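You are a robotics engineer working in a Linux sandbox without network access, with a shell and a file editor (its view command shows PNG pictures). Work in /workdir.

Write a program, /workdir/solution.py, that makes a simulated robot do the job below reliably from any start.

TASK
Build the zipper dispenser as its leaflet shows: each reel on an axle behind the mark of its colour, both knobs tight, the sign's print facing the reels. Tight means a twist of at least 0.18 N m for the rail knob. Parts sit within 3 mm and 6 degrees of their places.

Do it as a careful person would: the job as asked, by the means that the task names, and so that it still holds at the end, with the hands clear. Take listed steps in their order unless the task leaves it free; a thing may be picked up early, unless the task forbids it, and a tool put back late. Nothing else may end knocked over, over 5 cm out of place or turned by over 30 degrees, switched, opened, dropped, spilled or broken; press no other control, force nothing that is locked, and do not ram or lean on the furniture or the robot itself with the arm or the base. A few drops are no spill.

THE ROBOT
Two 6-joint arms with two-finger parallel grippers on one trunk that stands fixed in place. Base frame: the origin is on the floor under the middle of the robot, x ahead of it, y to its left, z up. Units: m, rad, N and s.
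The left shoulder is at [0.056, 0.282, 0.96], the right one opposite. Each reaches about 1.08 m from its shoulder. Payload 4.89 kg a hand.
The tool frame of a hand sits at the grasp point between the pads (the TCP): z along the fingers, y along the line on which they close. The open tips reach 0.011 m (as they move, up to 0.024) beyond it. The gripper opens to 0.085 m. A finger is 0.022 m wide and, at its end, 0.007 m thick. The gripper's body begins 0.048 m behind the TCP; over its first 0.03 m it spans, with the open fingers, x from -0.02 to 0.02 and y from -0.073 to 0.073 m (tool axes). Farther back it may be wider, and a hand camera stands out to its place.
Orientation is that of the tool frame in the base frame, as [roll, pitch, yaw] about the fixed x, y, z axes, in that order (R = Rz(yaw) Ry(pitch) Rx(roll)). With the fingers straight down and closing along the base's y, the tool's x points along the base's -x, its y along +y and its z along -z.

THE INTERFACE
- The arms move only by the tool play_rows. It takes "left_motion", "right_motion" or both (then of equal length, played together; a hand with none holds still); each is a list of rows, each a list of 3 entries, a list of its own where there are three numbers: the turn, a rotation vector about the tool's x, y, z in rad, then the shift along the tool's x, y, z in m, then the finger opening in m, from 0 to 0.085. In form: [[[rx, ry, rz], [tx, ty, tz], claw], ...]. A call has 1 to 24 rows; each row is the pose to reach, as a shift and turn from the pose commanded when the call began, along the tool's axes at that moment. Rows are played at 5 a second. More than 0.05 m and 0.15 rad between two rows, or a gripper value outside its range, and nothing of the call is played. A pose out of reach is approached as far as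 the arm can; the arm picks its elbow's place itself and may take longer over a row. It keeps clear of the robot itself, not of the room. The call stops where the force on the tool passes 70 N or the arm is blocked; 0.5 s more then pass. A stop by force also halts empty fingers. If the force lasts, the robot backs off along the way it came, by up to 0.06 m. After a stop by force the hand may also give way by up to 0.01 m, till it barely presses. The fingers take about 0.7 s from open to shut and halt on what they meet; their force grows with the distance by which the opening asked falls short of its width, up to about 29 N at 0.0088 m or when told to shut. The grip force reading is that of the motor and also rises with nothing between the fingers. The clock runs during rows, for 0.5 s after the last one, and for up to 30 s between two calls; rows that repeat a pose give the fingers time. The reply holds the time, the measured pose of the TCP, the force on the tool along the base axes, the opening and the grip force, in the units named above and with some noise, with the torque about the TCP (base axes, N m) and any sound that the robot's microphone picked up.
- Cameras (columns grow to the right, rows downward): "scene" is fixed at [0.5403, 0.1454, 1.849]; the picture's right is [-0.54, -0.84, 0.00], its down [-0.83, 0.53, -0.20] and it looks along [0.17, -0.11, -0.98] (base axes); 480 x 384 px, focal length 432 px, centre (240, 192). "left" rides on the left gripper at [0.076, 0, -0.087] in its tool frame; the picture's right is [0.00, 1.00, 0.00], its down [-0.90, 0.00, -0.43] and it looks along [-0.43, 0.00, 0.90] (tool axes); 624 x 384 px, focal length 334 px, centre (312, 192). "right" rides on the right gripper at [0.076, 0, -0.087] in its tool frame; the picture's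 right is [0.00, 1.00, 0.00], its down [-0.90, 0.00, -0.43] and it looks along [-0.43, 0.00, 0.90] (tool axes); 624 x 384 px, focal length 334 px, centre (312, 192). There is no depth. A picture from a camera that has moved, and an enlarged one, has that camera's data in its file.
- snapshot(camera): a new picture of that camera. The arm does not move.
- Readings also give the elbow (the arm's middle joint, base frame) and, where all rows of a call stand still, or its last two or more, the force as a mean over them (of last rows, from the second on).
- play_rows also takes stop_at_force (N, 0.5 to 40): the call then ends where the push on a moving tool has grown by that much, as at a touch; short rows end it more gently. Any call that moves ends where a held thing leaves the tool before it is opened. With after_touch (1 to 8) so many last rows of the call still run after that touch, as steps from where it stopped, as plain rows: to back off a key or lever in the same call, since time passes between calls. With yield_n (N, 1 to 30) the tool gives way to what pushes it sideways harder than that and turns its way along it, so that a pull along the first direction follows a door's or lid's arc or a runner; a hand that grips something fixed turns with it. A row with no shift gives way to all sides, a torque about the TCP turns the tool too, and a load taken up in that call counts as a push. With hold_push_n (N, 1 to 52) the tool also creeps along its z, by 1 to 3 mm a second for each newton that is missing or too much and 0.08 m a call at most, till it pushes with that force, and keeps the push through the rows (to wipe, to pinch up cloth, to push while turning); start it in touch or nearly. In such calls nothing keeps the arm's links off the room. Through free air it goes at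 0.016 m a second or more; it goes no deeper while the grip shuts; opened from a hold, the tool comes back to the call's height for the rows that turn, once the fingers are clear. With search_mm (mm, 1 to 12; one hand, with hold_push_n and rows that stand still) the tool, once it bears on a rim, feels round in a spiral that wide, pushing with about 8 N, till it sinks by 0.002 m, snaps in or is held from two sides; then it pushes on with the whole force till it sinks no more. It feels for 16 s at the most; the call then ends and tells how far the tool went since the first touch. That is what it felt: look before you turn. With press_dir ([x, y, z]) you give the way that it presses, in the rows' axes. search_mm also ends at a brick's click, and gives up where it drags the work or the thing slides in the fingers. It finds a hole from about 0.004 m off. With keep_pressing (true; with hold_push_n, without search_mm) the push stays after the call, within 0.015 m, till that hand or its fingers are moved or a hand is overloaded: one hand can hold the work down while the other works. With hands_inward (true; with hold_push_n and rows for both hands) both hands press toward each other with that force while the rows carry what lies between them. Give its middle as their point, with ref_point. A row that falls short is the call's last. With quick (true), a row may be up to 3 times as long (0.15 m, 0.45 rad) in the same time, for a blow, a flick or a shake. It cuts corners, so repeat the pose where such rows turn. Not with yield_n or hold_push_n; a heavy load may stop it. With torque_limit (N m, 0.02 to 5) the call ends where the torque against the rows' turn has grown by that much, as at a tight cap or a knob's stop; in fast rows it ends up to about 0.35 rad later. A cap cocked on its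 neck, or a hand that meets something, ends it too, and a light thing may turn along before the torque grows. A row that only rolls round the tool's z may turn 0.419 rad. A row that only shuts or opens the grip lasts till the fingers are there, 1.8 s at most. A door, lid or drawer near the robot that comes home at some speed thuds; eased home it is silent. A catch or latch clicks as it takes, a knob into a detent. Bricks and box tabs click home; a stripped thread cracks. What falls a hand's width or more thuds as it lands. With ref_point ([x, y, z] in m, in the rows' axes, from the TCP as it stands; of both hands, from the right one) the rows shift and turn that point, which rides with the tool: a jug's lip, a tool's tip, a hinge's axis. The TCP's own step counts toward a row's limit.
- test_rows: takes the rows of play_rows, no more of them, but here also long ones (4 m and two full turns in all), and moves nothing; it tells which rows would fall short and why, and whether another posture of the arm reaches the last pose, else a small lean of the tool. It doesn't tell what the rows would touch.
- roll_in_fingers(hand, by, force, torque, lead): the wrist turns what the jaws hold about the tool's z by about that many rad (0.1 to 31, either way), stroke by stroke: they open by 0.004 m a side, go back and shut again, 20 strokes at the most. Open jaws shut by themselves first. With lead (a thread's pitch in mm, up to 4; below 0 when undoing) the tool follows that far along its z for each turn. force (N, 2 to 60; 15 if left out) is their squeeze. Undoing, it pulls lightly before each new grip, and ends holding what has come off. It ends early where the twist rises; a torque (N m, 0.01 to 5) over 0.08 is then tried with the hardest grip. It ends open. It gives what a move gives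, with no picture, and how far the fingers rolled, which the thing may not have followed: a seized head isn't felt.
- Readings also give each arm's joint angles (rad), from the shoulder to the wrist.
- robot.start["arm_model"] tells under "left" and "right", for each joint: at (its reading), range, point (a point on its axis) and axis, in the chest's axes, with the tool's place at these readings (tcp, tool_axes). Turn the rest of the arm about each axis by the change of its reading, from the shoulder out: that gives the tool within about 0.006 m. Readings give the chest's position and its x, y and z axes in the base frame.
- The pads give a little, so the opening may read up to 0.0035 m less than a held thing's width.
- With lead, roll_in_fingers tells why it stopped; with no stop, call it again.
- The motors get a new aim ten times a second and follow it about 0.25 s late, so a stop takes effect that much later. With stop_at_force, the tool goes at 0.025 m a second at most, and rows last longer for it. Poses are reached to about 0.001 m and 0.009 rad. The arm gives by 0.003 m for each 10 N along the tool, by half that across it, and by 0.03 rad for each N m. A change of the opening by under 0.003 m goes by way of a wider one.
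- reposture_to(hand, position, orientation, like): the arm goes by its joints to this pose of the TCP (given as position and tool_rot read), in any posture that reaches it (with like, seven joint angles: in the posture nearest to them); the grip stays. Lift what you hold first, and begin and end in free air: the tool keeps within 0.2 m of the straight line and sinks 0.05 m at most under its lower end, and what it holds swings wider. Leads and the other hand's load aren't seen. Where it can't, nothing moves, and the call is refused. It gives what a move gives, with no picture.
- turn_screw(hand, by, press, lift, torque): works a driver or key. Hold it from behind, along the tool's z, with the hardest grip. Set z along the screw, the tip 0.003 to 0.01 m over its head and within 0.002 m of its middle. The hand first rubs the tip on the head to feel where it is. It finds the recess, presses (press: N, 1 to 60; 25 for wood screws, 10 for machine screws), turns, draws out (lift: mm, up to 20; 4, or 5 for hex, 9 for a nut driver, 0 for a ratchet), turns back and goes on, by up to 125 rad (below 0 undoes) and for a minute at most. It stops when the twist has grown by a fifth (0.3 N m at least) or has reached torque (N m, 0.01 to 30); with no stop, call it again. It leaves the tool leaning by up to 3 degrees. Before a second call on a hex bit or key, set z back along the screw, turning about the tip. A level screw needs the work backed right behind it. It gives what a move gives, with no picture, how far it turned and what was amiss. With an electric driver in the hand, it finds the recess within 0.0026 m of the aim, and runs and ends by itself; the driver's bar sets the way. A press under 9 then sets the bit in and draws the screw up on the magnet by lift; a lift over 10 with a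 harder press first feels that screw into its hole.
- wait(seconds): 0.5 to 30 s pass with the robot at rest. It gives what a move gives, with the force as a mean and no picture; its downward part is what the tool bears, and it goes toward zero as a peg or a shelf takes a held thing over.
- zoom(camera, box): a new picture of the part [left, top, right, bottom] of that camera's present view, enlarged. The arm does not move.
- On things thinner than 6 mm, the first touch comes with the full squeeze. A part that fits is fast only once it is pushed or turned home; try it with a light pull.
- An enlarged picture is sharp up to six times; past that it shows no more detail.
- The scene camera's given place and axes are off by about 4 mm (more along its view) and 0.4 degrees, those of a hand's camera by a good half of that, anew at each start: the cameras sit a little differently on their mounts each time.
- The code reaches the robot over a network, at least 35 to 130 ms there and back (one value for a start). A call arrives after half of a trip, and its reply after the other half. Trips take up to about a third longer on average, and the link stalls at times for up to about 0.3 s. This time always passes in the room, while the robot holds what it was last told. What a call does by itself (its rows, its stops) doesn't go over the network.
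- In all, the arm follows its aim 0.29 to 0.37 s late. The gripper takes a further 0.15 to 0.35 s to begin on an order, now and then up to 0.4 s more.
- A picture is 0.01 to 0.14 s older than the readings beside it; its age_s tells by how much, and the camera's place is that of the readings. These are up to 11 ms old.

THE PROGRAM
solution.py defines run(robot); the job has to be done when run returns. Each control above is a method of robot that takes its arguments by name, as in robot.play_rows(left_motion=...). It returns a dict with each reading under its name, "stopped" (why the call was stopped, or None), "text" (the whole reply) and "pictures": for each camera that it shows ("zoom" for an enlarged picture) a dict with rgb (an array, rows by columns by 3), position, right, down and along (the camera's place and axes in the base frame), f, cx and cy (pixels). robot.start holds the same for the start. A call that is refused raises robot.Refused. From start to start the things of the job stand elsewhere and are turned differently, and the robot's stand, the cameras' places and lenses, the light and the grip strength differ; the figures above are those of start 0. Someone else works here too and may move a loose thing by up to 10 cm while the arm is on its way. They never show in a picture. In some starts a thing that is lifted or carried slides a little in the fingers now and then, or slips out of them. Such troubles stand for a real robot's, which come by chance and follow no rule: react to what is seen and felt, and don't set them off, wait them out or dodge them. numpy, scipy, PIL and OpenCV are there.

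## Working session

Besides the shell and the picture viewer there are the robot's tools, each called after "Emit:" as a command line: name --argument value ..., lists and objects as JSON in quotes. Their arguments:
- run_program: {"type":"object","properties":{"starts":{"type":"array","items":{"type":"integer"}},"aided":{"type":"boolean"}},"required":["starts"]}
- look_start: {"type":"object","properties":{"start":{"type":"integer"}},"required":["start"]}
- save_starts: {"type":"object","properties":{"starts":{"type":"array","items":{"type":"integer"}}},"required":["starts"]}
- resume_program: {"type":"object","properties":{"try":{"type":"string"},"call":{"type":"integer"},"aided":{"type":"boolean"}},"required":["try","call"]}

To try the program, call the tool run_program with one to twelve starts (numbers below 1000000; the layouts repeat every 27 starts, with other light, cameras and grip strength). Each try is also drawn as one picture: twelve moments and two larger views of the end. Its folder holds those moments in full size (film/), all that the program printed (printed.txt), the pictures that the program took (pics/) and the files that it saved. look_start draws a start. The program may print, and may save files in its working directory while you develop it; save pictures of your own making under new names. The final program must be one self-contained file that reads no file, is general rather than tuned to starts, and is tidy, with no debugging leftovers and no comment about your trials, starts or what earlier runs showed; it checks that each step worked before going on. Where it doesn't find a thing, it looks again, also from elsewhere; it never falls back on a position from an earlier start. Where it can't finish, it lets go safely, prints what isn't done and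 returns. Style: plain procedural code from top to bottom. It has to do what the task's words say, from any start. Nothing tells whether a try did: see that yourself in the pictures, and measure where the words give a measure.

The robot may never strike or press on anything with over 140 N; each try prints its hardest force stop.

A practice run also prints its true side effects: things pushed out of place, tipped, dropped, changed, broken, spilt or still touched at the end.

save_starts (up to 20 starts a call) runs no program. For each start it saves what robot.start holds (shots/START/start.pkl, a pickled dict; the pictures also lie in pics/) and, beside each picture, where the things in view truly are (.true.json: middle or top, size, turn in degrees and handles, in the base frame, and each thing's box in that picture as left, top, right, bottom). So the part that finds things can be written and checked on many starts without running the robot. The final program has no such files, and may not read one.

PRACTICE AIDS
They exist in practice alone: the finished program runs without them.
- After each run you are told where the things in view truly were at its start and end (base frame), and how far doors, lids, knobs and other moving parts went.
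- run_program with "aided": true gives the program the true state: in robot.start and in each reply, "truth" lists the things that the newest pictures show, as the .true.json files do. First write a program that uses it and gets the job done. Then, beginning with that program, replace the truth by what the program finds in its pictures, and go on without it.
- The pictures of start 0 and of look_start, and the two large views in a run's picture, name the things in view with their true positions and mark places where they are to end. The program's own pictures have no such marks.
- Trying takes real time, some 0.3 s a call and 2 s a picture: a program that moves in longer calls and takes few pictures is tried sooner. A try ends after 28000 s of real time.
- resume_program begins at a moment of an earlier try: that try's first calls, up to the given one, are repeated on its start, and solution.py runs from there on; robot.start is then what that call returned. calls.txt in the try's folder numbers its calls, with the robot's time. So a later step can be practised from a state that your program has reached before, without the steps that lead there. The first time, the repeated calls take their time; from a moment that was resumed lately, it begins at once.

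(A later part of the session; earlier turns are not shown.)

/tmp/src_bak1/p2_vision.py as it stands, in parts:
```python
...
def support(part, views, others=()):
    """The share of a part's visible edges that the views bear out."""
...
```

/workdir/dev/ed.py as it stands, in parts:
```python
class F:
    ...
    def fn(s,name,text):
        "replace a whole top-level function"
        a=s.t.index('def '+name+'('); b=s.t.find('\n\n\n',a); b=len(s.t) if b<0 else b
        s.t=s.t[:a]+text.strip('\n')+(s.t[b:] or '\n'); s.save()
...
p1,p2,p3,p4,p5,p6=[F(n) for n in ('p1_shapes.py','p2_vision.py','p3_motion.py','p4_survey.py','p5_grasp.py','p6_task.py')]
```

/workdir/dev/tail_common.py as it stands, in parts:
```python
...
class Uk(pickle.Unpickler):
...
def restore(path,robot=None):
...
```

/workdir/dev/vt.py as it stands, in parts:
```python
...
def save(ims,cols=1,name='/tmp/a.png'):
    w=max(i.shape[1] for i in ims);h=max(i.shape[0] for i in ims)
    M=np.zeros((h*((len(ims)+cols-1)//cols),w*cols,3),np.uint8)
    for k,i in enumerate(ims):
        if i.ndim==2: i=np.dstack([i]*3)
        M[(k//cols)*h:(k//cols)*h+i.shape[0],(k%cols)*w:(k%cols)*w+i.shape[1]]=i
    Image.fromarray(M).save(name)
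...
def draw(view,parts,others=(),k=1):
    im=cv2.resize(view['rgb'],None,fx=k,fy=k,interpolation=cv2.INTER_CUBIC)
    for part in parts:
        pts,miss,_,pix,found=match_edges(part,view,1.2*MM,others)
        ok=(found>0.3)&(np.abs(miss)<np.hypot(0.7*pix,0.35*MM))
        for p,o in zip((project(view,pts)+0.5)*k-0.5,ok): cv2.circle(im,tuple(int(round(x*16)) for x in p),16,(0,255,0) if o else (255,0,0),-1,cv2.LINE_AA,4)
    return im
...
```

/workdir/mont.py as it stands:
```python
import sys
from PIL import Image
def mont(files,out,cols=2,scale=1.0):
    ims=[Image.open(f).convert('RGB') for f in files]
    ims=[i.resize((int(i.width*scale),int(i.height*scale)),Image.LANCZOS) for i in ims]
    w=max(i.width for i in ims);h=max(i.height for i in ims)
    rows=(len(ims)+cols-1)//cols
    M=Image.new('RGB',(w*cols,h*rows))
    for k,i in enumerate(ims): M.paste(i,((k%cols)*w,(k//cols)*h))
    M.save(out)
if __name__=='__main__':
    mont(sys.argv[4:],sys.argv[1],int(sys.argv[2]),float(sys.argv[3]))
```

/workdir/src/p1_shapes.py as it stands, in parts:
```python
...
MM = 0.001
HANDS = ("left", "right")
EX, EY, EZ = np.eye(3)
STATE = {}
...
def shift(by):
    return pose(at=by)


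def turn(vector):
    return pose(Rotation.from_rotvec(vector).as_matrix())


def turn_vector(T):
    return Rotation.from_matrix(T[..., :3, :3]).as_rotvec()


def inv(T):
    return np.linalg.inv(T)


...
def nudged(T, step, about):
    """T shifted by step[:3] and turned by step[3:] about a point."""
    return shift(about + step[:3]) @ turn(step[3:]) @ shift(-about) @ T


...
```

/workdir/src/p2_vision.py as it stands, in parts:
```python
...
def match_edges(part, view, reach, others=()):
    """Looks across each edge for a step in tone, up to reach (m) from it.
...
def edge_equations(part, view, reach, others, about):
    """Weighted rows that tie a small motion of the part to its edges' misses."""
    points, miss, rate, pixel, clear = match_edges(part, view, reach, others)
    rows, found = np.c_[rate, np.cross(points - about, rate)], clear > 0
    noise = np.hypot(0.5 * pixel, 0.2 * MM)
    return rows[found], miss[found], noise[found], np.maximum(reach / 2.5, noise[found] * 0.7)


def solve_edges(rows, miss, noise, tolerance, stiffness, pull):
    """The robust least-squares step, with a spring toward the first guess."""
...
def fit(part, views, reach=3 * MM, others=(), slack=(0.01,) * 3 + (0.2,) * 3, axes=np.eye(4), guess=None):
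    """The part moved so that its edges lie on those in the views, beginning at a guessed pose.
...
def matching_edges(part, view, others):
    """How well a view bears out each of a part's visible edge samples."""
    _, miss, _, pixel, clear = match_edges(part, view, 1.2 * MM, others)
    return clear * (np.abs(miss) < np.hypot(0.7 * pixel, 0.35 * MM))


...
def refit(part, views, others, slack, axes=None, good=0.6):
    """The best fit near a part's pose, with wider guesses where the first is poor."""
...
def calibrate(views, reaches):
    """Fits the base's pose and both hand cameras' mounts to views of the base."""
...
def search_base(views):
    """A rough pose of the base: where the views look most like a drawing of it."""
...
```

```bash
cd /workdir && sed -n '1,/^def stereo_heights/p' src/p2_vision.py
```

```text
# ---------------------------------------------------------------- pictures

TONE_STEP = 1 / 104


def tones_of(rgb):
    """A smoothed picture on a logarithmic scale."""
    tones = cv2.GaussianBlur(np.log(rgb / np.float32(25) + 1), (0, 0), 0.7)
    return np.round(tones / TONE_STEP).astype(np.uint8)


def make_view(picture, camera, blockers=(), opening=None):
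    """A picture with its camera's pose and the solids that block its sight."""
    axes = np.c_[picture["right"], picture["down"], picture["along"]]
    given = pose(Rotation.from_matrix(axes).as_matrix(), picture["position"])
    f, rgb = picture["f"], np.asarray(picture["rgb"])
    return {"camera": camera, "given": given, "pose": given @ STATE["mount"][camera], "rgb": rgb,
            "K": np.array([[f, 0, picture["cx"] - 0.5], [0, f, picture["cy"] - 0.5], [0, 0, 1]]),
            "tones": tones_of(rgb), "blockers": list(blockers), "opening": opening, "slack": 0.6 * MM}


def project(view, points):
    p = (points - view["pose"][:3, 3]) @ view["pose"][:3, :3] @ view["K"].T
    return p[..., :2] / np.maximum(p[..., 2:], 1e-3)


def in_picture(view, pixels, border=3):
    size = np.array(view["rgb"].shape[1::-1])
    return np.all((pixels > border) & (pixels < size - 1 - border), -1)


def sample(image, pixels):
    flat = np.clip(pixels, -9, 9999).astype(np.float32).reshape(-1, pixels.shape[-2], 2)
    values = cv2.remap(image, flat, None, cv2.INTER_LINEAR, borderMode=cv2.BORDER_REPLICATE)
    return values.reshape(pixels.shape[:-1] + image.shape[2:])


def colour_at(views, points, others=()):
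    """The median colour of points over the views that show them, white being 1."""
    found = [np.zeros((0, 3))]
    for view in views:
        pixels = project(view, points)
        free = np.isinf(first_hit(view["blockers"] + list(others), points, view["pose"][:3, 3]))
        colours = sample(view["rgb"], pixels) / STATE["white"][view["camera"]]
        found.append(colours[free & in_picture(view, pixels)])
    found = np.vstack(found)
    return np.median(found, 0) if len(found) else np.full(3, np.nan)


def hue(colour):
    return np.nan_to_num((colour + 0.03) / (colour + 0.03).sum(), nan=1 / 3)


# ------------------------------------------------------------ edge fitting

def visible_edges(part, view, others):
    """The points and directions of a part's edges that a view should show."""
    T, edges, eye = part["pose"], model_of(part)["edges"], view["pose"][:3, 3]
    points, rounding = place(T, edges[:, :3]), edges[:, 12:]
    along, normal1, normal2 = (edges[:, i:i + 3] @ T[:3, :3].T for i in (3, 6, 9))
    sight, outward = unit(eye - points), normal1 + normal2
    front1, front2 = (normal1 * sight).sum(1) > 0.05, (normal2 * sight).sum(1) > 0.05
    grazing = unit(np.cross(along, sight))
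    grazing[(grazing * outward).sum(1) < 0] *= -1
    points = points + rounding * np.where((front1 & front2)[:, None], unit(outward), grazing)
    seen = (front1 | front2 | ~outward.any(1)) & (np.abs((along * sight).sum(1)) < 0.97)
    seen &= in_picture(view, project(view, points), 5) & ~(front1 & front2 & (rounding[:, 0] > 1.2 * MM))
    points, along = points[seen], along[seen]
    seen = np.isinf(first_hit(solids_of(part), points, eye, -0.45 * MM))
    seen &= np.isinf(first_hit(view["blockers"] + list(others), points, eye, 1.5 * MM))
    return points[seen], along[seen]


def match_edges(part, view, reach, others=()):
    """Looks across each edge for a step in tone, up to reach (m) from it.

    Gives the points, each one's miss (m), how the miss changes as the point
    moves, the size of a pixel there, and how clear a step was found (0 to 1).
    """
    points, along = visible_edges(part, view, others)
    if not len(points):
        return points, np.zeros(0), points, np.zeros(0), np.zeros(0)
    pixels = project(view, points)
    tangent = unit(project(view, points + along * MM) - pixels)
    normal = tangent[:, ::-1] * (1, -1)
    pixel = (points - view["pose"][:3, 3]) @ view["pose"][:3, 2] / view["K"][0, 0]
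    span = max(2.0, reach / np.median(pixel))
    steps = np.arange(-np.ceil(span) - 1.5, np.ceil(span) + 1.6, 0.5)
    line = pixels[:, None] + normal[:, None] * steps[:, None]
    strips = sample(view["tones"], line + np.arange(-2, 3)[:, None, None, None] * tangent[:, None])
    strips = strips * np.float32(TONE_STEP)
    profile = strips.mean(0)
    slope = np.linalg.norm(profile[:, 2:] - profile[:, :-2], axis=-1)
    sideways = np.linalg.norm(strips[4] - strips[0], axis=-1)[:, 2:-2] / 4
    before, here, after, steps = slope[:, :-2], slope[:, 1:-1], slope[:, 2:], steps[2:-2]
    peaks = (here >= before) & (here > after) & (here > 0.018) & (sideways < 0.6 * here)
    worth = peaks * np.sqrt(np.minimum(here, 0.3)) * np.exp(-(steps / span) ** 2)
    at = np.arange(len(points)), worth.argmax(1)
    bend = np.minimum(before[at] - 2 * here[at] + after[at], -1e-6)
    miss = (steps[at[1]] + np.clip(0.25 * (before[at] - after[at]) / bend, -0.5, 0.5)) * pixel
    rate = np.stack([((project(view, points + 1e-5 * e) - pixels) * normal).sum(1)
                     for e in np.eye(3)], 1) / 1e-5 * pixel[:, None]
    return points, miss, rate, pixel, (worth[at] > 0) * np.clip(20 * here[at] - 0.1, 0, 1)


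def edge_equations(part, view, reach, others, about):
    """Weighted rows that tie a small motion of the part to its edges' misses."""
    points, miss, rate, pixel, clear = match_edges(part, view, reach, others)
    rows, found = np.c_[rate, np.cross(points - about, rate)], clear > 0
    noise = np.hypot(0.5 * pixel, 0.2 * MM)
    return rows[found], miss[found], noise[found], np.maximum(reach / 2.5, noise[found] * 0.7)


def solve_edges(rows, miss, noise, tolerance, stiffness, pull):
    """The robust least-squares step, with a spring toward the first guess."""
    step = np.zeros(rows.shape[1])
    for _ in range(4):
        weight = 0.3 / noise ** 2 / (1 + ((miss - rows @ step) / tolerance) ** 2) ** 2
        weighted = rows.T * weight
        step = np.linalg.solve(weighted @ rows + stiffness, weighted @ miss + stiffness @ pull)
    return step


def fit(part, views, reach=3 * MM, others=(), slack=(0.01,) * 3 + (0.2,) * 3, axes=np.eye(4), guess=None):
    """The part moved so that its edges lie on those in the views, beginning at a guessed pose.

    slack tells how far it may shift along and turn about the given axes.
    Each view's camera may shift too, by a slack of its own.  The result's
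    support is the share of the shown edge samples that the views bear out.
    """
    first, slid = part, np.zeros((len(views), 3))
    part = dict(part, pose=part["pose"] if guess is None else guess)
    spin = np.kron(np.eye(2), axes[:3, :3])
    stiffness = np.diag(np.repeat([1, 1] + [view["slack"] for view in views], 3) ** -2.0)
    stiffness[:6, :6] = spin @ np.diag(1 / np.square(slack)) @ spin.T
    shifted = views
    for r in np.maximum(reach * np.array([1, 1, 0.7, 0.5, 0.35, 0.25, 0.1]), 0.6 * MM):
        about, equations = middle_of(part), []
        for own, view in zip(np.eye(len(views)), shifted):
            rows, *rest = edge_equations(part, view, r, others, about)
            equations.append([np.c_[rows, np.kron(-own, rows[:, :3])]] + rest)
        pull = np.r_[middle_of(first) - about, turn_vector(first["pose"] @ inv(part["pose"])), -slid.ravel()]
        step = solve_edges(*map(np.concatenate, zip(*equations)), stiffness, pull)
        part["pose"], slid = nudged(part["pose"], step[:6], about), slid + step[6:].reshape(-1, 3)
        shifted = [dict(view, pose=shift(by) @ view["pose"]) for view, by in zip(views, slid)]
    matching = np.concatenate([matching_edges(part, view, others) for view in shifted])
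    strain = np.mean([(by @ by) / view["slack"] ** 2 for view, by in zip(views, slid)])
    return dict(part, shown=len(matching), support=matching.sum() / (len(matching) + 10) - 0.02 * strain)


def matching_edges(part, view, others):
    """How well a view bears out each of a part's visible edge samples."""
    _, miss, _, pixel, clear = match_edges(part, view, 1.2 * MM, others)
    return clear * (np.abs(miss) < np.hypot(0.7 * pixel, 0.35 * MM))


def improve(part, views, others, good, tries):
    """Betters a poor fit by swinging it about edges that match and sliding it along them."""
    chance, corners = np.random.default_rng(0), skin(MODELS[part["kind"]]["solids"], 1.0)
    for count in range(tries):
        view = views[count % len(views)]
        lines = np.hstack(visible_edges(part, view, others))[matching_edges(part, view, others) > 0.5]
        if part["support"] < good and len(lines):
            point, along = chance.choice(lines).reshape(2, 3)
            radius = np.linalg.norm(np.cross(place(part["pose"], corners) - point, along), axis=1).max()
            step = np.outer(chance.normal(size=2) * (0.005, 0.015 / radius), along).ravel()
            tried = fit(dict(part, pose=nudged(part["pose"], step, point)), views, 4 * MM, others)
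            part = best_of([part, tried], views, others) if tried["support"] > part["support"] else part
    return part


def refit(part, views, others, slack, axes=None, good=0.6):
    """The best fit near a part's pose, with wider guesses where the first is poor."""
    axes = shift(middle_of(part)) if axes is None else axes
    if part["kind"] == "knob":
        slack = np.minimum(slack, (1, 1, 1, 0.004, 0.004, 0.004))
    best = fit(part, views, 2.5 * MM, others, slack, axes)
    for step in np.random.default_rng(0).normal(size=(30, 2, 3)) * np.reshape(slack, (2, 3)):
        if best["support"] < good:
            guess = nudged(part["pose"], (step @ axes[:3, :3].T).ravel(), axes[:3, 3])
            tried = fit(part, views, 2.5 * MM, others, slack, axes, guess)
            best = tried if tried["support"] > best["support"] + 0.03 else best
    return best


def vouched(part, views, others):
    """A fit, an axle's with little more support than its ends have: any two parallel edges match its flanks."""
    if part["kind"] != "axle":
        return part
    ends = dict(part, model=dict(MODELS["axle"], edges=AXLE_ENDS))
    ends = fit(ends, views, 1.5 * MM, others, (0.5 * MM,) * 3 + (0.005,) * 3)
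    return dict(part, support=min(part["support"], ends["support"] + 0.08))


def best_of(fits, views, others):
    return max((vouched(part, views, others) for part in fits), key=lambda part: part["support"])


def edge_nearness(view, reach):
    """For twelve directions, how near each pixel lies to an edge that runs that way."""
    gx, gy = (cv2.Sobel(view["tones"], cv2.CV_32F, *order) for order in ((1, 0), (0, 1)))
    across = np.arctan2(2 * (gx * gy).sum(-1), (gx * gx - gy * gy).sum(-1)) / 2
    edges = cv2.Canny(view["tones"], 12, 24, L2gradient=True) > 0
    away = [ndimage.distance_transform_edt(~edges | (np.abs(np.cos(across - way)) > 0.25))
            for way in np.arange(12) * np.pi / 12]
    return np.exp(-(np.array(away, np.float32) / reach) ** 2)


def scan(part, views, others, poses, shifts):
    """For each of these poses of a part, the shift at which its edges best meet those in the views.

    Gives the shifted poses, the likeliest first.
    """
    total, count = np.zeros((len(poses), len(shifts))), np.full((len(poses), 1), 30)
    for view in views:
        nearness = edge_nearness(view, 1.5 * MM * view["K"][0, 0] / distance(view["pose"], part["pose"]))
        for n, T in enumerate(poses):
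            points, along = visible_edges(dict(part, pose=T), view, others)
            du, dv = (project(view, points + along * MM) - project(view, points)).T
            ways = np.round(np.arctan2(dv, du) * 12 / np.pi).astype(int) % 12
            pixels = project(view, points + shifts[:, None])
            inside = in_picture(view, pixels)
            u, v = np.moveaxis(np.round(pixels * inside[..., None]).astype(int), -1, 0)
            total[n] += (nearness[ways, v, u] * inside).sum(1)
            count[n] += len(points)
    return [shift(shifts[total[n].argmax()]) @ poses[n] for n in np.argsort(-(total / count).max(1))]


def on_anchor(view, anchor, others):
    """A view with its camera's pose set by what it shows of a part that stands still."""
    seen = refit(anchor, [dict(view, slack=0.1 * MM)], others, (0.001,) * 3 + (0.003,) * 3, good=0.45)
    if seen["support"] < 0.45:
        return dict(view, correction=np.eye(4), support=seen["support"], slack=1 * MM)
    correction = anchor["pose"] @ inv(seen["pose"])
    return dict(view, pose=correction @ view["pose"], correction=correction, support=seen["support"],
                slack=0.2 * MM if seen["support"] > 0.6 else 0.6 * MM)


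def calibrate(views, reaches):
    """Fits the base's pose and both hand cameras' mounts to views of the base."""
    base = STATE["base"]
    stiffness = np.diag(1 / np.square([0.05] * 3 + [0.002, 0.002, 0.2] + ([0.002] * 3 + [0.003] * 3) * 2))
    for reach in reaches:
        about, equations = base["pose"][:3, 3], []
        for view in views:
            rows, *rest = edge_equations(base, view, reach, (), about)
            wide, R = np.c_[rows, np.zeros((len(rows), 12))], view["pose"][:3, :3]
            moment = rows[:, 3:] + np.cross(about - view["pose"][:3, 3], rows[:, :3])
            column = 6 + 6 * HANDS.index(view["camera"])
            wide[:, column:column + 6] = -np.c_[rows[:, :3] @ R, moment @ R]
            equations.append([wide] + rest)
        pull = np.r_[np.zeros(3), np.cross(base["pose"][:3, 2], EZ), np.concatenate(
            [-np.r_[STATE["mount"][h][:3, 3], turn_vector(STATE["mount"][h])] for h in HANDS])]
        rows, miss, noise, tolerance = map(np.concatenate, zip(*equations))
        step = solve_edges(rows, miss, 6 * noise, 1.5 * tolerance, stiffness, pull)
        base["pose"] = nudged(base["pose"], step[:6], about)
        for hand, own in zip(HANDS, step[6:].reshape(2, 6)):
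            STATE["mount"][hand] = STATE["mount"][hand] @ shift(own[:3]) @ turn(own[3:])
        for view in views:
            view["pose"] = view["given"] @ STATE["mount"][view["camera"]]
    return np.concatenate([matching_edges(base, view, ()) for view in views]).mean()


def white_in(views):
    """The colour that these views give to white: the brightest along the thin borders of the base's marks."""
    across = [(side * x, y, 0) for side in (1, -1) for x in np.arange(5, 9.1, 0.5) for y in (-8, 0, 8)]
    border = place(STATE["base"]["pose"], (np.array(MARKS)[:, None] + across).reshape(-1, 3) * MM)
    colours = np.vstack([sample(view["rgb"], project(view, border)) for view in views])
    return 0.95 * np.median(colours[colours.min(1) >= np.percentile(colours.min(1), 85)], 0)


def search_base(views):
    """A rough pose of the base: where the views look most like a drawing of it."""
    cell, size, origin = 0.004, 85, np.array([0.3, -0.8])
    x, y = (np.indices((size * 4, size * 4)) - size * 2 + 0.5) * cell / 4 / MM
    drawing = np.where((np.abs(x) < 81) & (np.abs(y) < 145), 0.3, 0.4)
    for places, half_x, half_y, tone in ((MORTISES, 18, 7, 0.0), ([SIGN_SLOT], 3, 80, 0.0),
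                                         (MARKS, 8, 15, 0.9), (MARKS, 5.5, 12.5, 0.5)):
        for px, py, _ in places:
            drawing[(np.abs(x - px) < half_x) & (np.abs(y - py) < half_y)] = tone
    drawing = cv2.resize(drawing.astype(np.float32), (size, size), interpolation=cv2.INTER_AREA)
    drawing -= cv2.GaussianBlur(drawing, (0, 0), 4)
    grid = np.moveaxis(np.indices((250, 400)), 0, -1) * cell + origin
    best = (-1, None)
    for z in np.arange(0.70, 0.86, 0.01):
        points = np.dstack([grid, np.full(grid.shape[:2], z)])
        total, count = 0, 0
        for view in views:
            pixels = project(view, points)
            tones = sample(cv2.GaussianBlur(view["tones"].mean(2) * TONE_STEP, (0, 0), 0.8), pixels)
            shown = in_picture(view, pixels) & (sample(clear_mask(view), pixels) > 0)
            total, count = total + shown * (tones - cv2.GaussianBlur(tones, (0, 0), 4)), count + shown
        plan = (total / np.maximum(count, 1)).astype(np.float32)
        plan += np.float32(0.02) * np.sign(np.sin(grid[..., 0] * 700) * np.sin(grid[..., 1] * 700))
        for yaw in np.arange(-45, 46, 3):
            turned = ndimage.rotate(drawing, yaw, reshape=False, order=1)
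            _, score, _, at = cv2.minMaxLoc(cv2.matchTemplate(plan, turned, cv2.TM_CCOEFF_NORMED))
            if score > best[0]:
                middle = origin + (np.array(at[::-1]) + (size - 1) / 2) * cell
                best = score, shift([*middle, z]) @ turn(np.radians(yaw) * EZ)
    return best


# -------------------------------------------------------------- height map

CELL = 0.002
MAP_CORNER = np.array([-0.34, -0.72, -0.06])
MAP_CELLS = (350, 720, 130)


def clear_mask(view):
    """The pixels that the camera's own fingers leave free."""
    mask = np.ones(view["rgb"].shape[:2], np.uint8)
    if view["opening"] is not None:
        tool = view["pose"] @ inv(CAMERA)
        for solid in moved(tool, finger_solids(view["opening"])):
            corners = project(view, skin([solid], 1.0)).astype(np.int32)
            cv2.fillConvexPoly(mask, cv2.convexHull(corners), 0)
    return cv2.erode(mask, np.ones((21, 21), np.uint8))


def stereo_depths(a, b):
    """A view straight down from a with the depths that it shares with b (0: none)."""
    eye, f, size = a["pose"][:3, 3], 334.0, (960, 700)
    baseline = distance(a["pose"], b["pose"])
    x = (b["pose"][:3, 3] - eye) / baseline
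    y = unit(np.cross(-EZ, x))
    down = {"pose": pose(np.c_[x, y, np.cross(x, y)], eye),
            "K": np.array([[f, 0, size[0] / 2 + 70], [0, f, size[1] / 2], [0, 0, 1]])}
    least = f * baseline / (eye[2] + 0.1)
    images, masks = [], []
    for view, slide in ((a, 0), (b, least)):
        K = down["K"] + slide * np.outer(EX, EZ)
        warp = K @ down["pose"][:3, :3].T @ view["pose"][:3, :3] @ inv(view["K"])
        images.append(cv2.warpPerspective(view["rgb"], warp, size, flags=cv2.INTER_CUBIC,
                                          borderMode=cv2.BORDER_REPLICATE))
        masks.append(cv2.warpPerspective(clear_mask(view), warp, size, flags=cv2.INTER_NEAREST))
    matcher = cv2.StereoSGBM_create(0, 176, 5, P1=300, P2=2000, disp12MaxDiff=1, preFilterCap=15,
                                    uniquenessRatio=10, speckleWindowSize=60, speckleRange=1,
                                    mode=cv2.STEREO_SGBM_MODE_SGBM_3WAY)
    disparity = matcher.compute(*images) / np.float32(16)
    row, column = np.indices(disparity.shape)
    shared = masks[0] & masks[1][row, np.clip(column - disparity, 0, size[0] - 1).astype(int)]
    depths = f * baseline / (disparity + least)
    valid = (disparity > 0) & (shared > 0)
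    left, top, width, height = cv2.boundingRect(valid.astype(np.uint8))
    depths = np.where(valid, depths, 0)[top:top + height, left:left + width]
    down["depths"] = np.pad(depths, 1).astype(np.float16)
    down["K"][:2, 2] -= left - 1, top - 1
    return down


def cell_points(heights):
    """The middles of the map's cells, at these heights."""
    xy = (np.moveaxis(np.indices(heights.shape), 0, -1) + 0.5) * CELL + STATE["corner"][:2]
    return np.dstack([xy, heights])


def cells_of(points):
    index = np.floor((points[..., :2] - STATE["corner"][:2]) / CELL).astype(int)
    return np.clip(index[..., 0], 0, MAP_CELLS[0] - 1), np.clip(index[..., 1], 0, MAP_CELLS[1] - 1)


def surface_points(pairs):
    """The places where the pairs' depths gather."""
    votes = np.zeros(MAP_CELLS, np.uint8)
    for pair in pairs:
        row, column = np.nonzero(pair["depths"])
        rays = np.c_[column, row, np.ones(len(row))] @ inv(pair["K"]).T
        points = place(pair["pose"], rays * pair["depths"][row, column, None])
        index = np.floor((points - STATE["corner"]) / CELL).astype(int)
        votes[tuple(index[np.all((index >= 0) & (index < MAP_CELLS), 1)].T)] += 1
    found = []
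    for i in range(1, MAP_CELLS[0] - 1):
        sheet = ndimage.correlate(votes[i - 1:i + 2].sum(0, np.float32), [[1, 2, 1]] * 3)
        j, k = np.nonzero(((sheet >= 10) & (sheet >= ndimage.maximum_filter1d(sheet, 5, 1)))[:, 1:-1])
        below, at, above = (sheet[j, k + n] for n in range(3))
        level = k + 1 + 0.5 * (below - above) / np.minimum(below - 2 * at + above, -1)
        found.append(np.c_[np.full(len(j), i), j, level])
    return STATE["corner"] + (np.vstack(found) + 0.5) * CELL


def stereo_heights(views):
```

```bash
cd /workdir && python3 mont.py /tmp/a.png 1 0.75 runs/028_start32/o0254_inspect_upright.jpg runs/028_start33/o0490_inspect_rail.jpg runs/028_start33/o0495_take_hold_rail.jpg runs/028_start33/o0511_inspect_rail.jpg; cat > /tmp/t3.py <<'EOF'
exec(open('/workdir/dev/vt.py').read())
os.chdir('/workdir/runs')
for s in (31,34,29,32,33,43):
    cks=sorted(glob.glob(f'/workdir/runs/028_start{s}/ck_*'),key=lambda f:int(os.path.basename(f).split('_')[1]))
    for ck in (cks[0],[c for c in cks if 'upright' in c][0]):
        Uk.memo_.clear();restore(ck)
        m=STATE['mount']
        sup={h:np.concatenate([matching_edges(STATE['base'],v,()) for v in STATE['base views'] if v['camera']==h]).mean() for h in HANDS}
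        print(s,os.path.basename(ck),STATE['base']['pose'][:3,3]*1000,*[f"{h} {m[h][:3,3]*1000} {np.degrees(turn_vector(m[h]))} {sup[h]:.2f} n{sum(v['camera']==h for v in STATE['base views'])}" for h in HANDS])
EOF
python3 /tmp/t3.py
```

```text
31 ck_42_clear_hands.pkl [803.3 -27.4 770.4] left [-0.4 -0.9  3.3] [ 0.  0. -0.] 0.73 n6 right [ 0.7 -0.6  0.6] [0. 0. 0.] 0.77 n6
31 ck_270_upright.pkl [803.4 -26.9 770.7] left [-0.4 -1.1  4.2] [-0.  0. -0.] 0.80 n6 right [ 1.  -0.6 -0.1] [0. 0. 0.] 0.54 n6
34 ck_42_clear_hands.pkl [802.5 -26.8 771.1] left [ 0.6  1.1 -1.6] [-0.1  0.1  0. ] 0.93 n6 right [-2.9 -1.9 -3.1] [ 0.1 -0.1 -0.1] 0.96 n6
34 ck_271_upright.pkl [802.4 -26.9 771.1] left [ 0.2  1.3 -1.8] [-0.   0.1  0.2] 0.92 n6 right [-2.9 -1.9 -3. ] [ 0.1 -0.2  0.1] 0.94 n6
29 ck_43_clear_hands.pkl [803.4  72.1 771.3] left [-0.7  0.9  0.8] [-0.1 -0.   0. ] 0.98 n6 right [-0.5 -2.  -1.5] [ 0.1 -0.  -0. ] 0.42 n6
29 ck_241_upright.pkl [803.4  72.  771.2] left [-1.   0.8  1. ] [-0.1  0.  -0. ] 0.98 n6 right [-0.3 -1.6 -2.2] [ 0.1 -0.1  0. ] 0.41 n6
32 ck_43_clear_hands.pkl [805.8  72.3 769.9] left [-1.6 -3.   3.3] [ 0.1 -0.1  0. ] 0.59 n6 right [-0.5  0.9  1.9] [-0. -0. -0.] 0.48 n6
32 ck_244_upright.pkl [805.4  72.2 770.3] left [-0.8 -2.8  4.1] [ 0.2 -0.3 -0. ] 0.60 n6 right [-0.4  0.5  1.9] [ 0.  0. -0.] 0.46 n6
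33 ck_45_clear_hands.pkl [803.   72.4 770.7] left [ 0.2 -0.3 -4.1] [0.  0.  0.1] 0.81 n6 right [ 0.8  1.9 -3.4] [-0.1  0.  -0.1] 0.66 n6
33 ck_243_upright.pkl [802.6  72.4 771.2] left [ 0.6  0.2 -4.9] [ 0.1 -0.  -0. ] 0.84 n6 right [ 0.9  1.8 -4.3] [-0.1  0.1 -0.2] 0.69 n6
43 ck_103_clear_hands.pkl [803.7  73.2 770.3] left [-1.4 -0.6  6.1] [ 0.  -0.1  0. ] 0.79 n6 right [ 1.5 -0.7  0.4] [ 0.1  0.1 -0. ] 0.97 n6
43 ck_316_upright.pkl [803.6  73.5 770.6] left [-0.7 -0.4  6.9] [ 0.  -0.2  0.2] 0.83 n6 right [ 1.6 -0.4 -0.2] [0.1 0.  0.1] 0.79 n6
```

View /tmp/a.png

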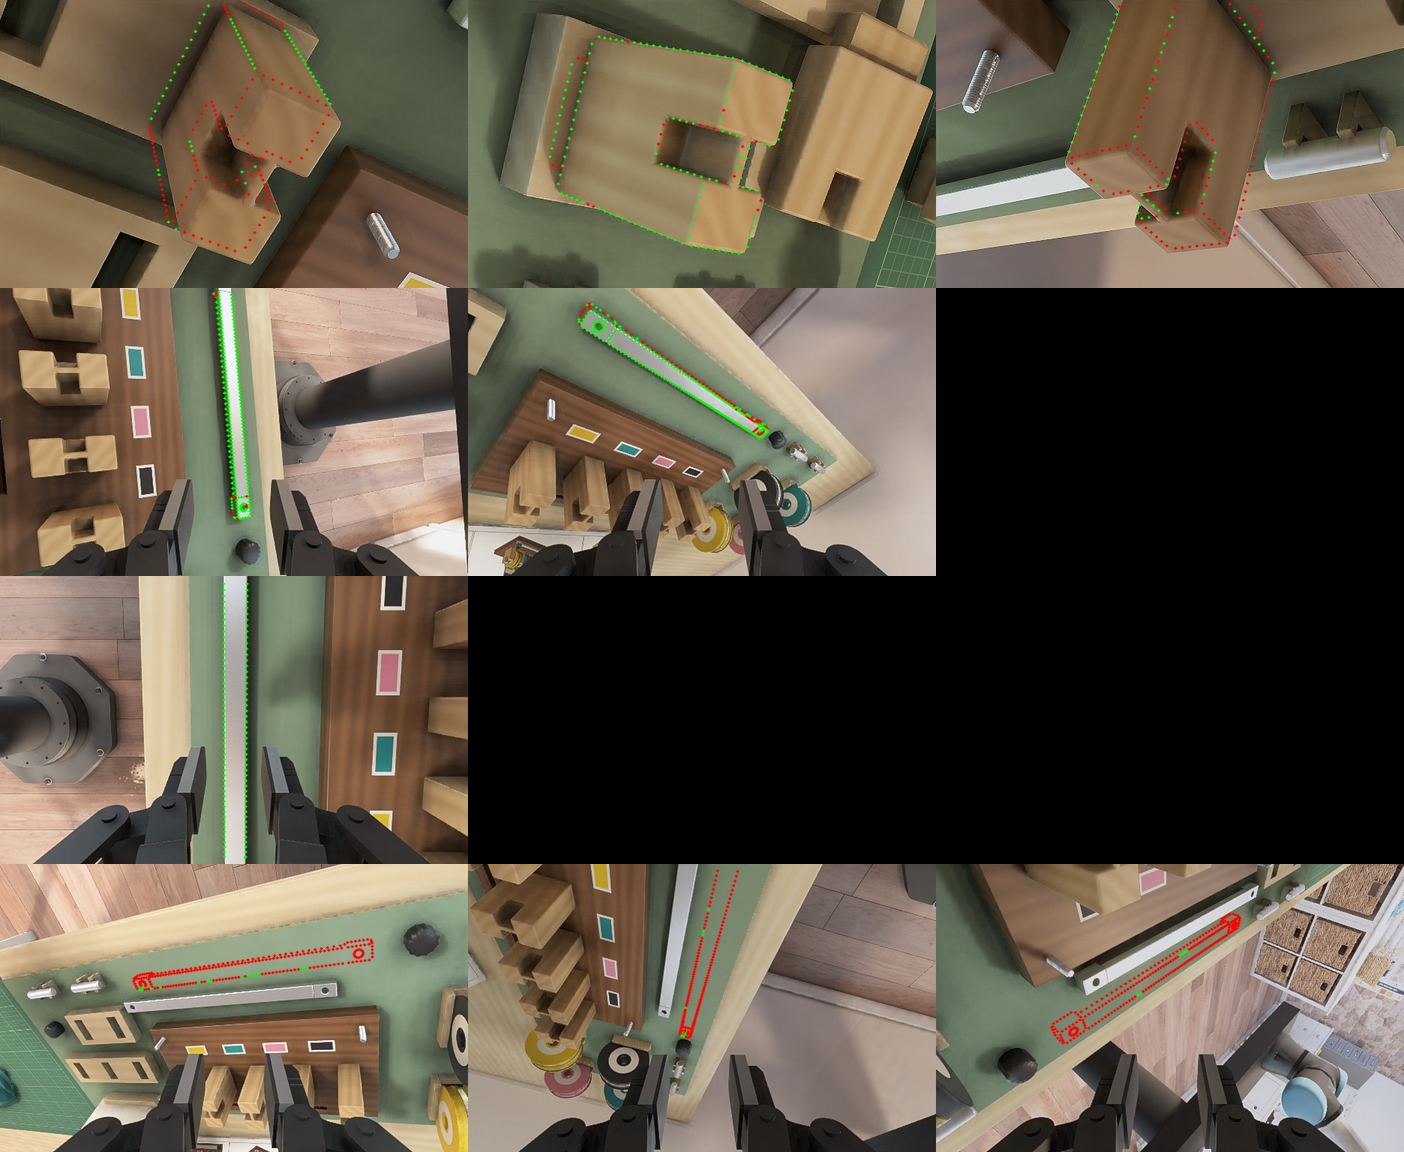

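```bash
cd /workdir && cat > /tmp/t4.py <<'EOF'
exec(open('/workdir/dev/vt.py').read())
os.chdir('/workdir/runs')
np.set_printoptions(precision=2)
ims=[]
for ck,hand in (('028_start32/ck_43_clear_hands.pkl','right'),('028_start29/ck_43_clear_hands.pkl','right')):
    Uk.memo_.clear();restore('/workdir/runs/'+ck)
    base=STATE['base']
    for v in STATE['base views']:
        _,miss,_,pix,clear=match_edges(base,v,1.2*MM,())
        f=fit(base,[dict(v,slack=1e-5)],4*MM,(),(0.004,)*3+(0.02,)*3)
        print(v['camera'],f"sup {matching_edges(base,v,()).mean():.2f} clear {clear.mean():.2f} own fit {f['support']:.2f}",(f['pose']-base['pose'])[:3,3]*1000,np.degrees(turn_vector(f['pose']@inv(base['pose']))))
    ims+=[draw(v,[base]) for v in STATE['base views'] if v['camera']==hand][:2]
save(ims,2)
EOF
python3 /tmp/t4.py
```

```text
left sup 0.63 clear 1.00 own fit 0.97 [-0.91 -0.56  1.76] [ 0.21 -0.01  0.24]
left sup 0.26 clear 0.77 own fit 0.97 [-2.39 -0.93  1.25] [-0.31  0.27  0.07]
left sup 0.60 clear 0.77 own fit 0.96 [-2.47  0.27  0.54] [-0.09  0.32  0.02]
left sup 0.82 clear 1.00 own fit 0.97 [-0.74  0.42  1.04] [0.25 0.39 0.09]
left sup 0.59 clear 0.77 own fit 0.93 [-2.3   0.39  0.56] [-0.1   0.33 -0.02]
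left sup 0.65 clear 1.00 own fit 0.97 [-1.09  0.25  1.67] [0.18 0.14 0.19]
right sup 0.64 clear 0.81 own fit 0.96 [-0.91  1.85  1.42] [0.24 0.17 0.07]
right sup 0.17 clear 0.40 own fit 0.97 [-4.2   2.93  1.09] [0.22 0.52 0.04]
right sup 0.36 clear 0.57 own fit 0.44 [ 0.06 -0.28 -0.37] [-0.17  0.31  0.14]
right sup 0.78 clear 1.00 own fit 0.96 [-0.1  -0.78  0.33] [ 0.09  0.26 -0.08]
right sup 0.22 clear 0.42 own fit 0.96 [-4.38 -2.2  -0.78] [-0.19  0.22 -0.06]
right sup 0.67 clear 0.96 own fit 0.97 [-0.89 -1.44  1.52] [ 0.08  0.1  -0.01]
left sup 1.00 clear 1.00 own fit 0.97 [-0.15  0.06  0.31] [0.04 0.23 0.04]
left sup 0.99 clear 1.00 own fit 0.97 [0.22 0.16 0.31] [ 0.06  0.39 -0.05]
left sup 0.96 clear 1.00 own fit 0.96 [-0.01  0.08  0.35] [0.32 0.35 0.04]
left sup 0.99 clear 1.00 own fit 0.98 [-0.13  0.22  0.47] [0.05 0.19 0.06]
left sup 0.95 clear 1.00 own fit 0.93 [ 0.15 -0.18  0.19] [0.18 0.17 0.04]
left sup 0.97 clear 1.00 own fit 0.97 [-0.15 -0.28  0.51] [-0.06  0.21 -0.02]
right sup 0.42 clear 0.91 own fit 0.80 [ 0.58  1.1  -2.56] [ 0.19  0.21 -0.06]
right sup 0.47 clear 0.94 own fit 0.93 [-0.48  2.41 -2.39] [ 0.07  0.74 -0.08]
right sup 0.32 clear 0.85 own fit 0.88 [-1.6   0.9  -3.46] [ 0.3   0.04 -0.07]
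right sup 0.52 clear 1.00 own fit 0.90 [ 0.52  0.7  -2.41] [-0.09  0.44 -0.14]
right sup 0.33 clear 0.86 own fit 0.87 [-1.51  0.51 -3.19] [ 0.05  0.22 -0.07]
right sup 0.48 clear 0.98 own fit 0.76 [ 0.98 -0.53 -2.99] [-0.03  0.15 -0.23]
```

View /tmp/a.png

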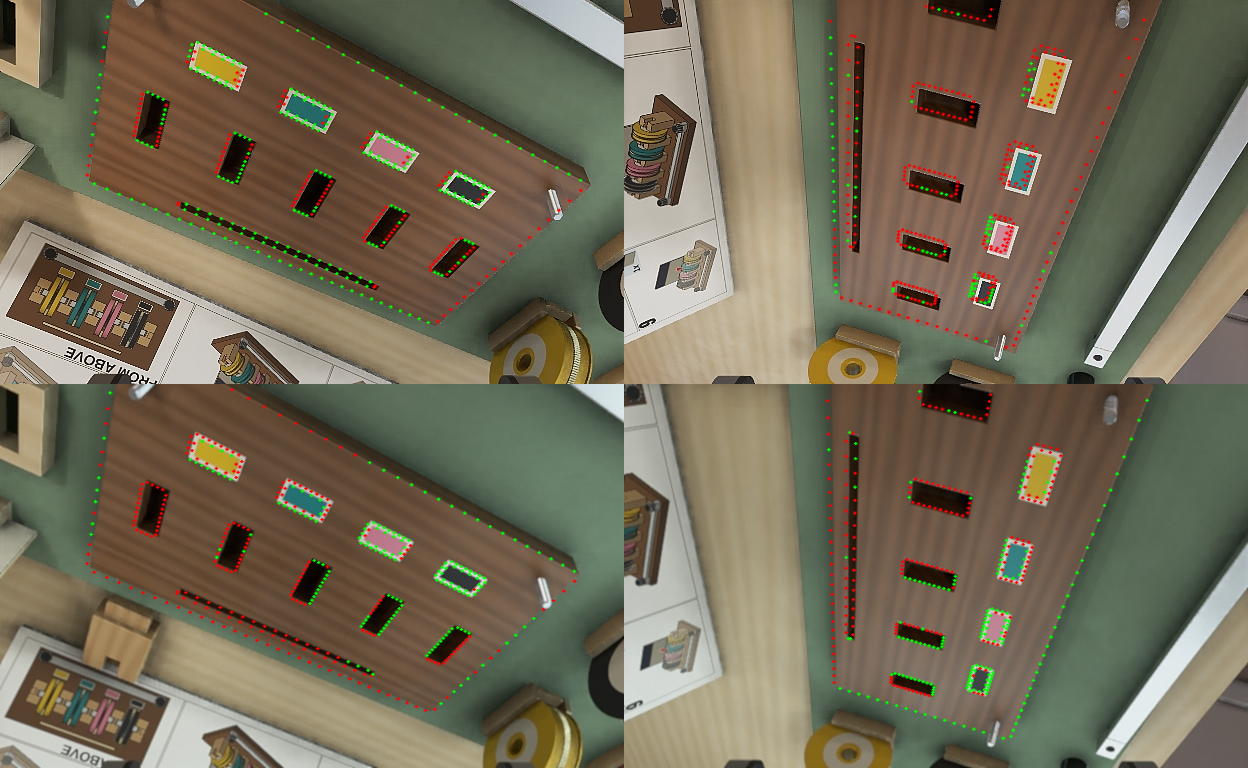

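```bash
cd /workdir && cp -r src bak/src_1205 && cat dev/ed.py && cat > /tmp/e1.py <<'EOF'
exec(open('/workdir/dev/ed.py').read())
p2.fn('calibrate','''def calibrate(views, reaches, own_fits=False):
    """Fits the base's pose and both hand cameras' mounts to views of the base; gives the poorer camera's support.

    With own_fits, the base as fitted to each view alone stands for that view's edges.
    """
    base = STATE["base"]
    stiffness = np.diag(1 / np.square([0.05] * 3 + [0.002, 0.002, 0.2] + ([0.002] * 3 + [0.003] * 3) * 2))
    for reach in reaches:
        about, equations = base["pose"][:3, 3], []
        for view in views:
            rows, miss, *rest = edge_equations(base, view, reach, (), about)
            if own_fits:
                own = refit(base, [dict(view, slack=0.1 * MM)], (), (0.003,) * 3 + (0.005,) * 3, good=0.8)
                if own["support"] > 0.65:
                    miss = rows @ np.r_[own["pose"][:3, 3] - about, turn_vector(own["pose"] @ inv(base["pose"]))]
            wide, R = np.c_[rows, np.zeros((len(rows), 12))], view["pose"][:3, :3]
            moment = rows[:, 3:] + np.cross(about - view["pose"][:3, 3], rows[:, :3])
            column = 6 + 6 * HANDS.index(view["camera"])
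            wide[:, column:column + 6] = -np.c_[rows[:, :3] @ R, moment @ R]
            equations.append([wide, miss] + rest)
        pull = np.r_[np.zeros(3), np.cross(base["pose"][:3, 2], EZ), np.concatenate(
            [-np.r_[STATE["mount"][h][:3, 3], turn_vector(STATE["mount"][h])] for h in HANDS])]
        rows, miss, noise, tolerance = map(np.concatenate, zip(*equations))
        step = solve_edges(rows, miss, 6 * noise, 1.5 * tolerance, stiffness, pull)
        base["pose"] = nudged(base["pose"], step[:6], about)
        for hand, own in zip(HANDS, step[6:].reshape(2, 6)):
            STATE["mount"][hand] = STATE["mount"][hand] @ shift(own[:3]) @ turn(own[3:])
        for view in views:
            view["pose"] = view["given"] @ STATE["mount"][view["camera"]]
    return min(np.concatenate([matching_edges(base, view, ()) for view in views if view["camera"] == hand]).mean()
               for hand in HANDS)
''')
EOF
python3 /tmp/e1.py
cat > /tmp/t5.py <<'EOF'
exec(open('/workdir/dev/vt.py').read())
os.chdir('/workdir/runs')
np.set_printoptions(precision=1)
runs=sorted(glob.glob('/workdir/runs/02[5-8]_*'))
for r in runs[int(sys.argv[1])::2]:
    cks=sorted(glob.glob(r+'/ck_*'),key=lambda f:int(os.path.basename(f).split('_')[1]))
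    if not cks or int(os.path.basename(cks[0]).split('_')[1])>120: continue
    Uk.memo_.clear()
    try: restore(cks[0])
    except Exception as e: print(r,e);continue
    views=STATE['base views'];t=time.time()
    def rep(): return f"{STATE['base']['pose'][:3,3]*1000} "+' '.join(f"{h[0]} {STATE['mount'][h][:3,3]*1000} {np.concatenate([matching_edges(STATE['base'],v,()) for v in views if v['camera']==h]).mean():.2f}" for h in HANDS)
    old=rep()
    for h in HANDS: STATE['mount'][h]=np.eye(4)
    for v in views+list(STATE['lens'].values()): v['pose']=v['given']
    score,T=search_base(list(STATE['lens'].values()));STATE['base']['pose']=T;t=time.time()
    calibrate(views,np.array([8,8,6,5])*MM)
    a=calibrate(views,np.array([12,8,4])*MM,True)
    b=calibrate(views,np.array([1.5,1,1])*MM)
    print(os.path.basename(r),'old',old,'| start',T[:3,3]*1000,f'new {a:.2f}',rep(),f'{time.time()-t:.0f}s',flush=True)
EOF
python3 /tmp/t5.py 0 > /tmp/o0 2>&1 & python3 /tmp/t5.py 1 > /tmp/o1 2>&1; wait; cat /tmp/o0 /tmp/o1
```

```text
class F:
    def __init__(s,name): s.name='/workdir/src/'+name; s.t=open(s.name).read()
    def rep(s,a,b):
        assert s.t.count(a)==1,(a,s.t.count(a)); s.t=s.t.replace(a,b); s.save()
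    def fn(s,name,text):
        "replace a whole top-level function"
        a=s.t.index('def '+name+'('); b=s.t.find('\n\n\n',a); b=len(s.t) if b<0 else b
        s.t=s.t[:a]+text.strip('\n')+(s.t[b:] or '\n'); s.save()
    def save(s): open(s.name,'w').write(s.t)
p1,p2,p3,p4,p5,p6=[F(n) for n in ('p1_shapes.py','p2_vision.py','p3_motion.py','p4_survey.py','p5_grasp.py','p6_task.py')]
027_start10 old [803.   72.6 770.1] l [ 1.4 -0.1  6.4] 0.84 r [ 0.5  0.8 -1.6] 0.97 | start [796.  72. 780.] new 0.94 [803.   72.6 770.1] l [ 1.4 -0.1  6.4] 0.85 r [ 0.5  0.8 -1.6] 0.97 1s
027_start13 old [802.8  72.1 771.2] l [ 1.7  0.7 -2.1] 0.96 r [-0.  -0.1 -2.2] 0.77 | start [804.  68. 770.] new 0.86 [802.8  72.1 771.2] l [ 1.7  0.7 -2.1] 0.96 r [-0.  -0.1 -2.2] 0.77 1s
027_start15 old [851.9  22.4 771.5] l [-0.1 -1.6 -1.6] 0.91 r [ 0.3  1.2 -0.1] 0.78 | start [852.  20. 770.] new 0.82 [851.9  22.3 771.5] l [-0.1 -1.6 -1.6] 0.91 r [ 0.3  1.2 -0.1] 0.78 1s
027_start4 old [802.8 -27.5 771.3] l [ 0.5 -0.9 -3.3] 0.95 r [ 1.9  1.7 -1.5] 0.79 | start [808. -24. 760.] new 0.87 [802.8 -27.5 771.3] l [ 0.5 -0.9 -3.3] 0.95 r [ 1.9  1.7 -1.5] 0.79 1s
028_start31 old [803.3 -27.4 770.4] l [-0.4 -0.9  3.3] 0.73 r [ 0.7 -0.6  0.6] 0.77 | start [804. -24. 780.] new 0.73 [803.3 -27.4 770.4] l [-0.4 -0.9  3.3] 0.73 r [ 0.7 -0.6  0.6] 0.77 6s
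028_start33 old [803.   72.4 770.7] l [ 0.2 -0.3 -4.1] 0.81 r [ 0.8  1.9 -3.4] 0.66 | start [812.  80. 760.] new 0.88 [802.5  72.4 771.2] l [ 0.6 -0.1 -5. ] 0.97 r [ 0.9  1.8 -4.1] 0.79 2s
028_start43 old [803.7  73.2 770.3] l [-1.4 -0.6  6.1] 0.79 r [ 1.5 -0.7  0.4] 0.97 | start [812.  68. 730.] new 0.14 [809.8  69.9 738.8] l [0.8 2.2 1.1] 0.17 r [0.4 1.  0.2] 0.16 24s
027_start12 old [802.7 -28.  771. ] l [-1.  -0.5 -1.7] 0.87 r [ 1.1  0.2 -0.2] 0.45 | start [804. -32. 770.] new 0.65 [802.7 -28.  771. ] l [-1.  -0.4 -1.7] 0.87 r [ 1.1  0.2 -0.2] 0.46 1s
027_start14 old [802.9  22.4 771.4] l [ 0.6 -1.1 -2.5] 0.97 r [ 0.1 -0.7 -2.1] 0.84 | start [804.  24. 770.] new 0.86 [802.9  22.4 771.4] l [ 0.6 -1.1 -2.5] 0.97 r [ 0.1 -0.7 -2.1] 0.84 1s
027_start16 old [802.8  72.4 771. ] l [ 1.1  0.4 -1.6] 0.44 r [ 0.9  0.5 -1. ] 0.92 | start [796.  80. 780.] new 0.48 [802.8  72.3 771.1] l [ 1.2  0.3 -1.8] 0.45 r [ 0.9  0.5 -1. ] 0.92 5s
028_start29 old [803.4  72.1 771.3] l [-0.7  0.9  0.8] 0.98 r [-0.5 -2.  -1.5] 0.42 | start [808.  72. 770.] new 0.63 [803.3  72.1 771.4] l [-0.7  1.   0.8] 0.97 r [-0.4 -2.1 -1.5] 0.43 3s
028_start32 old [805.8  72.3 769.9] l [-1.6 -3.   3.3] 0.59 r [-0.5  0.9  1.9] 0.48 | start [812.  72. 770.] new 0.58 [803.8  72.4 771.6] l [-1.1 -3.2  1.9] 0.95 r [-0.6 -0.7  1. ] 0.48 2s
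028_start34 old [802.5 -26.8 771.1] l [ 0.6  1.1 -1.6] 0.93 r [-2.9 -1.9 -3.1] 0.96 | start [796. -28. 780.] new 0.93 [802.5 -26.8 771.1] l [ 0.6  1.1 -1.6] 0.93 r [-2.9 -1.9 -3.1] 0.96 1s
```

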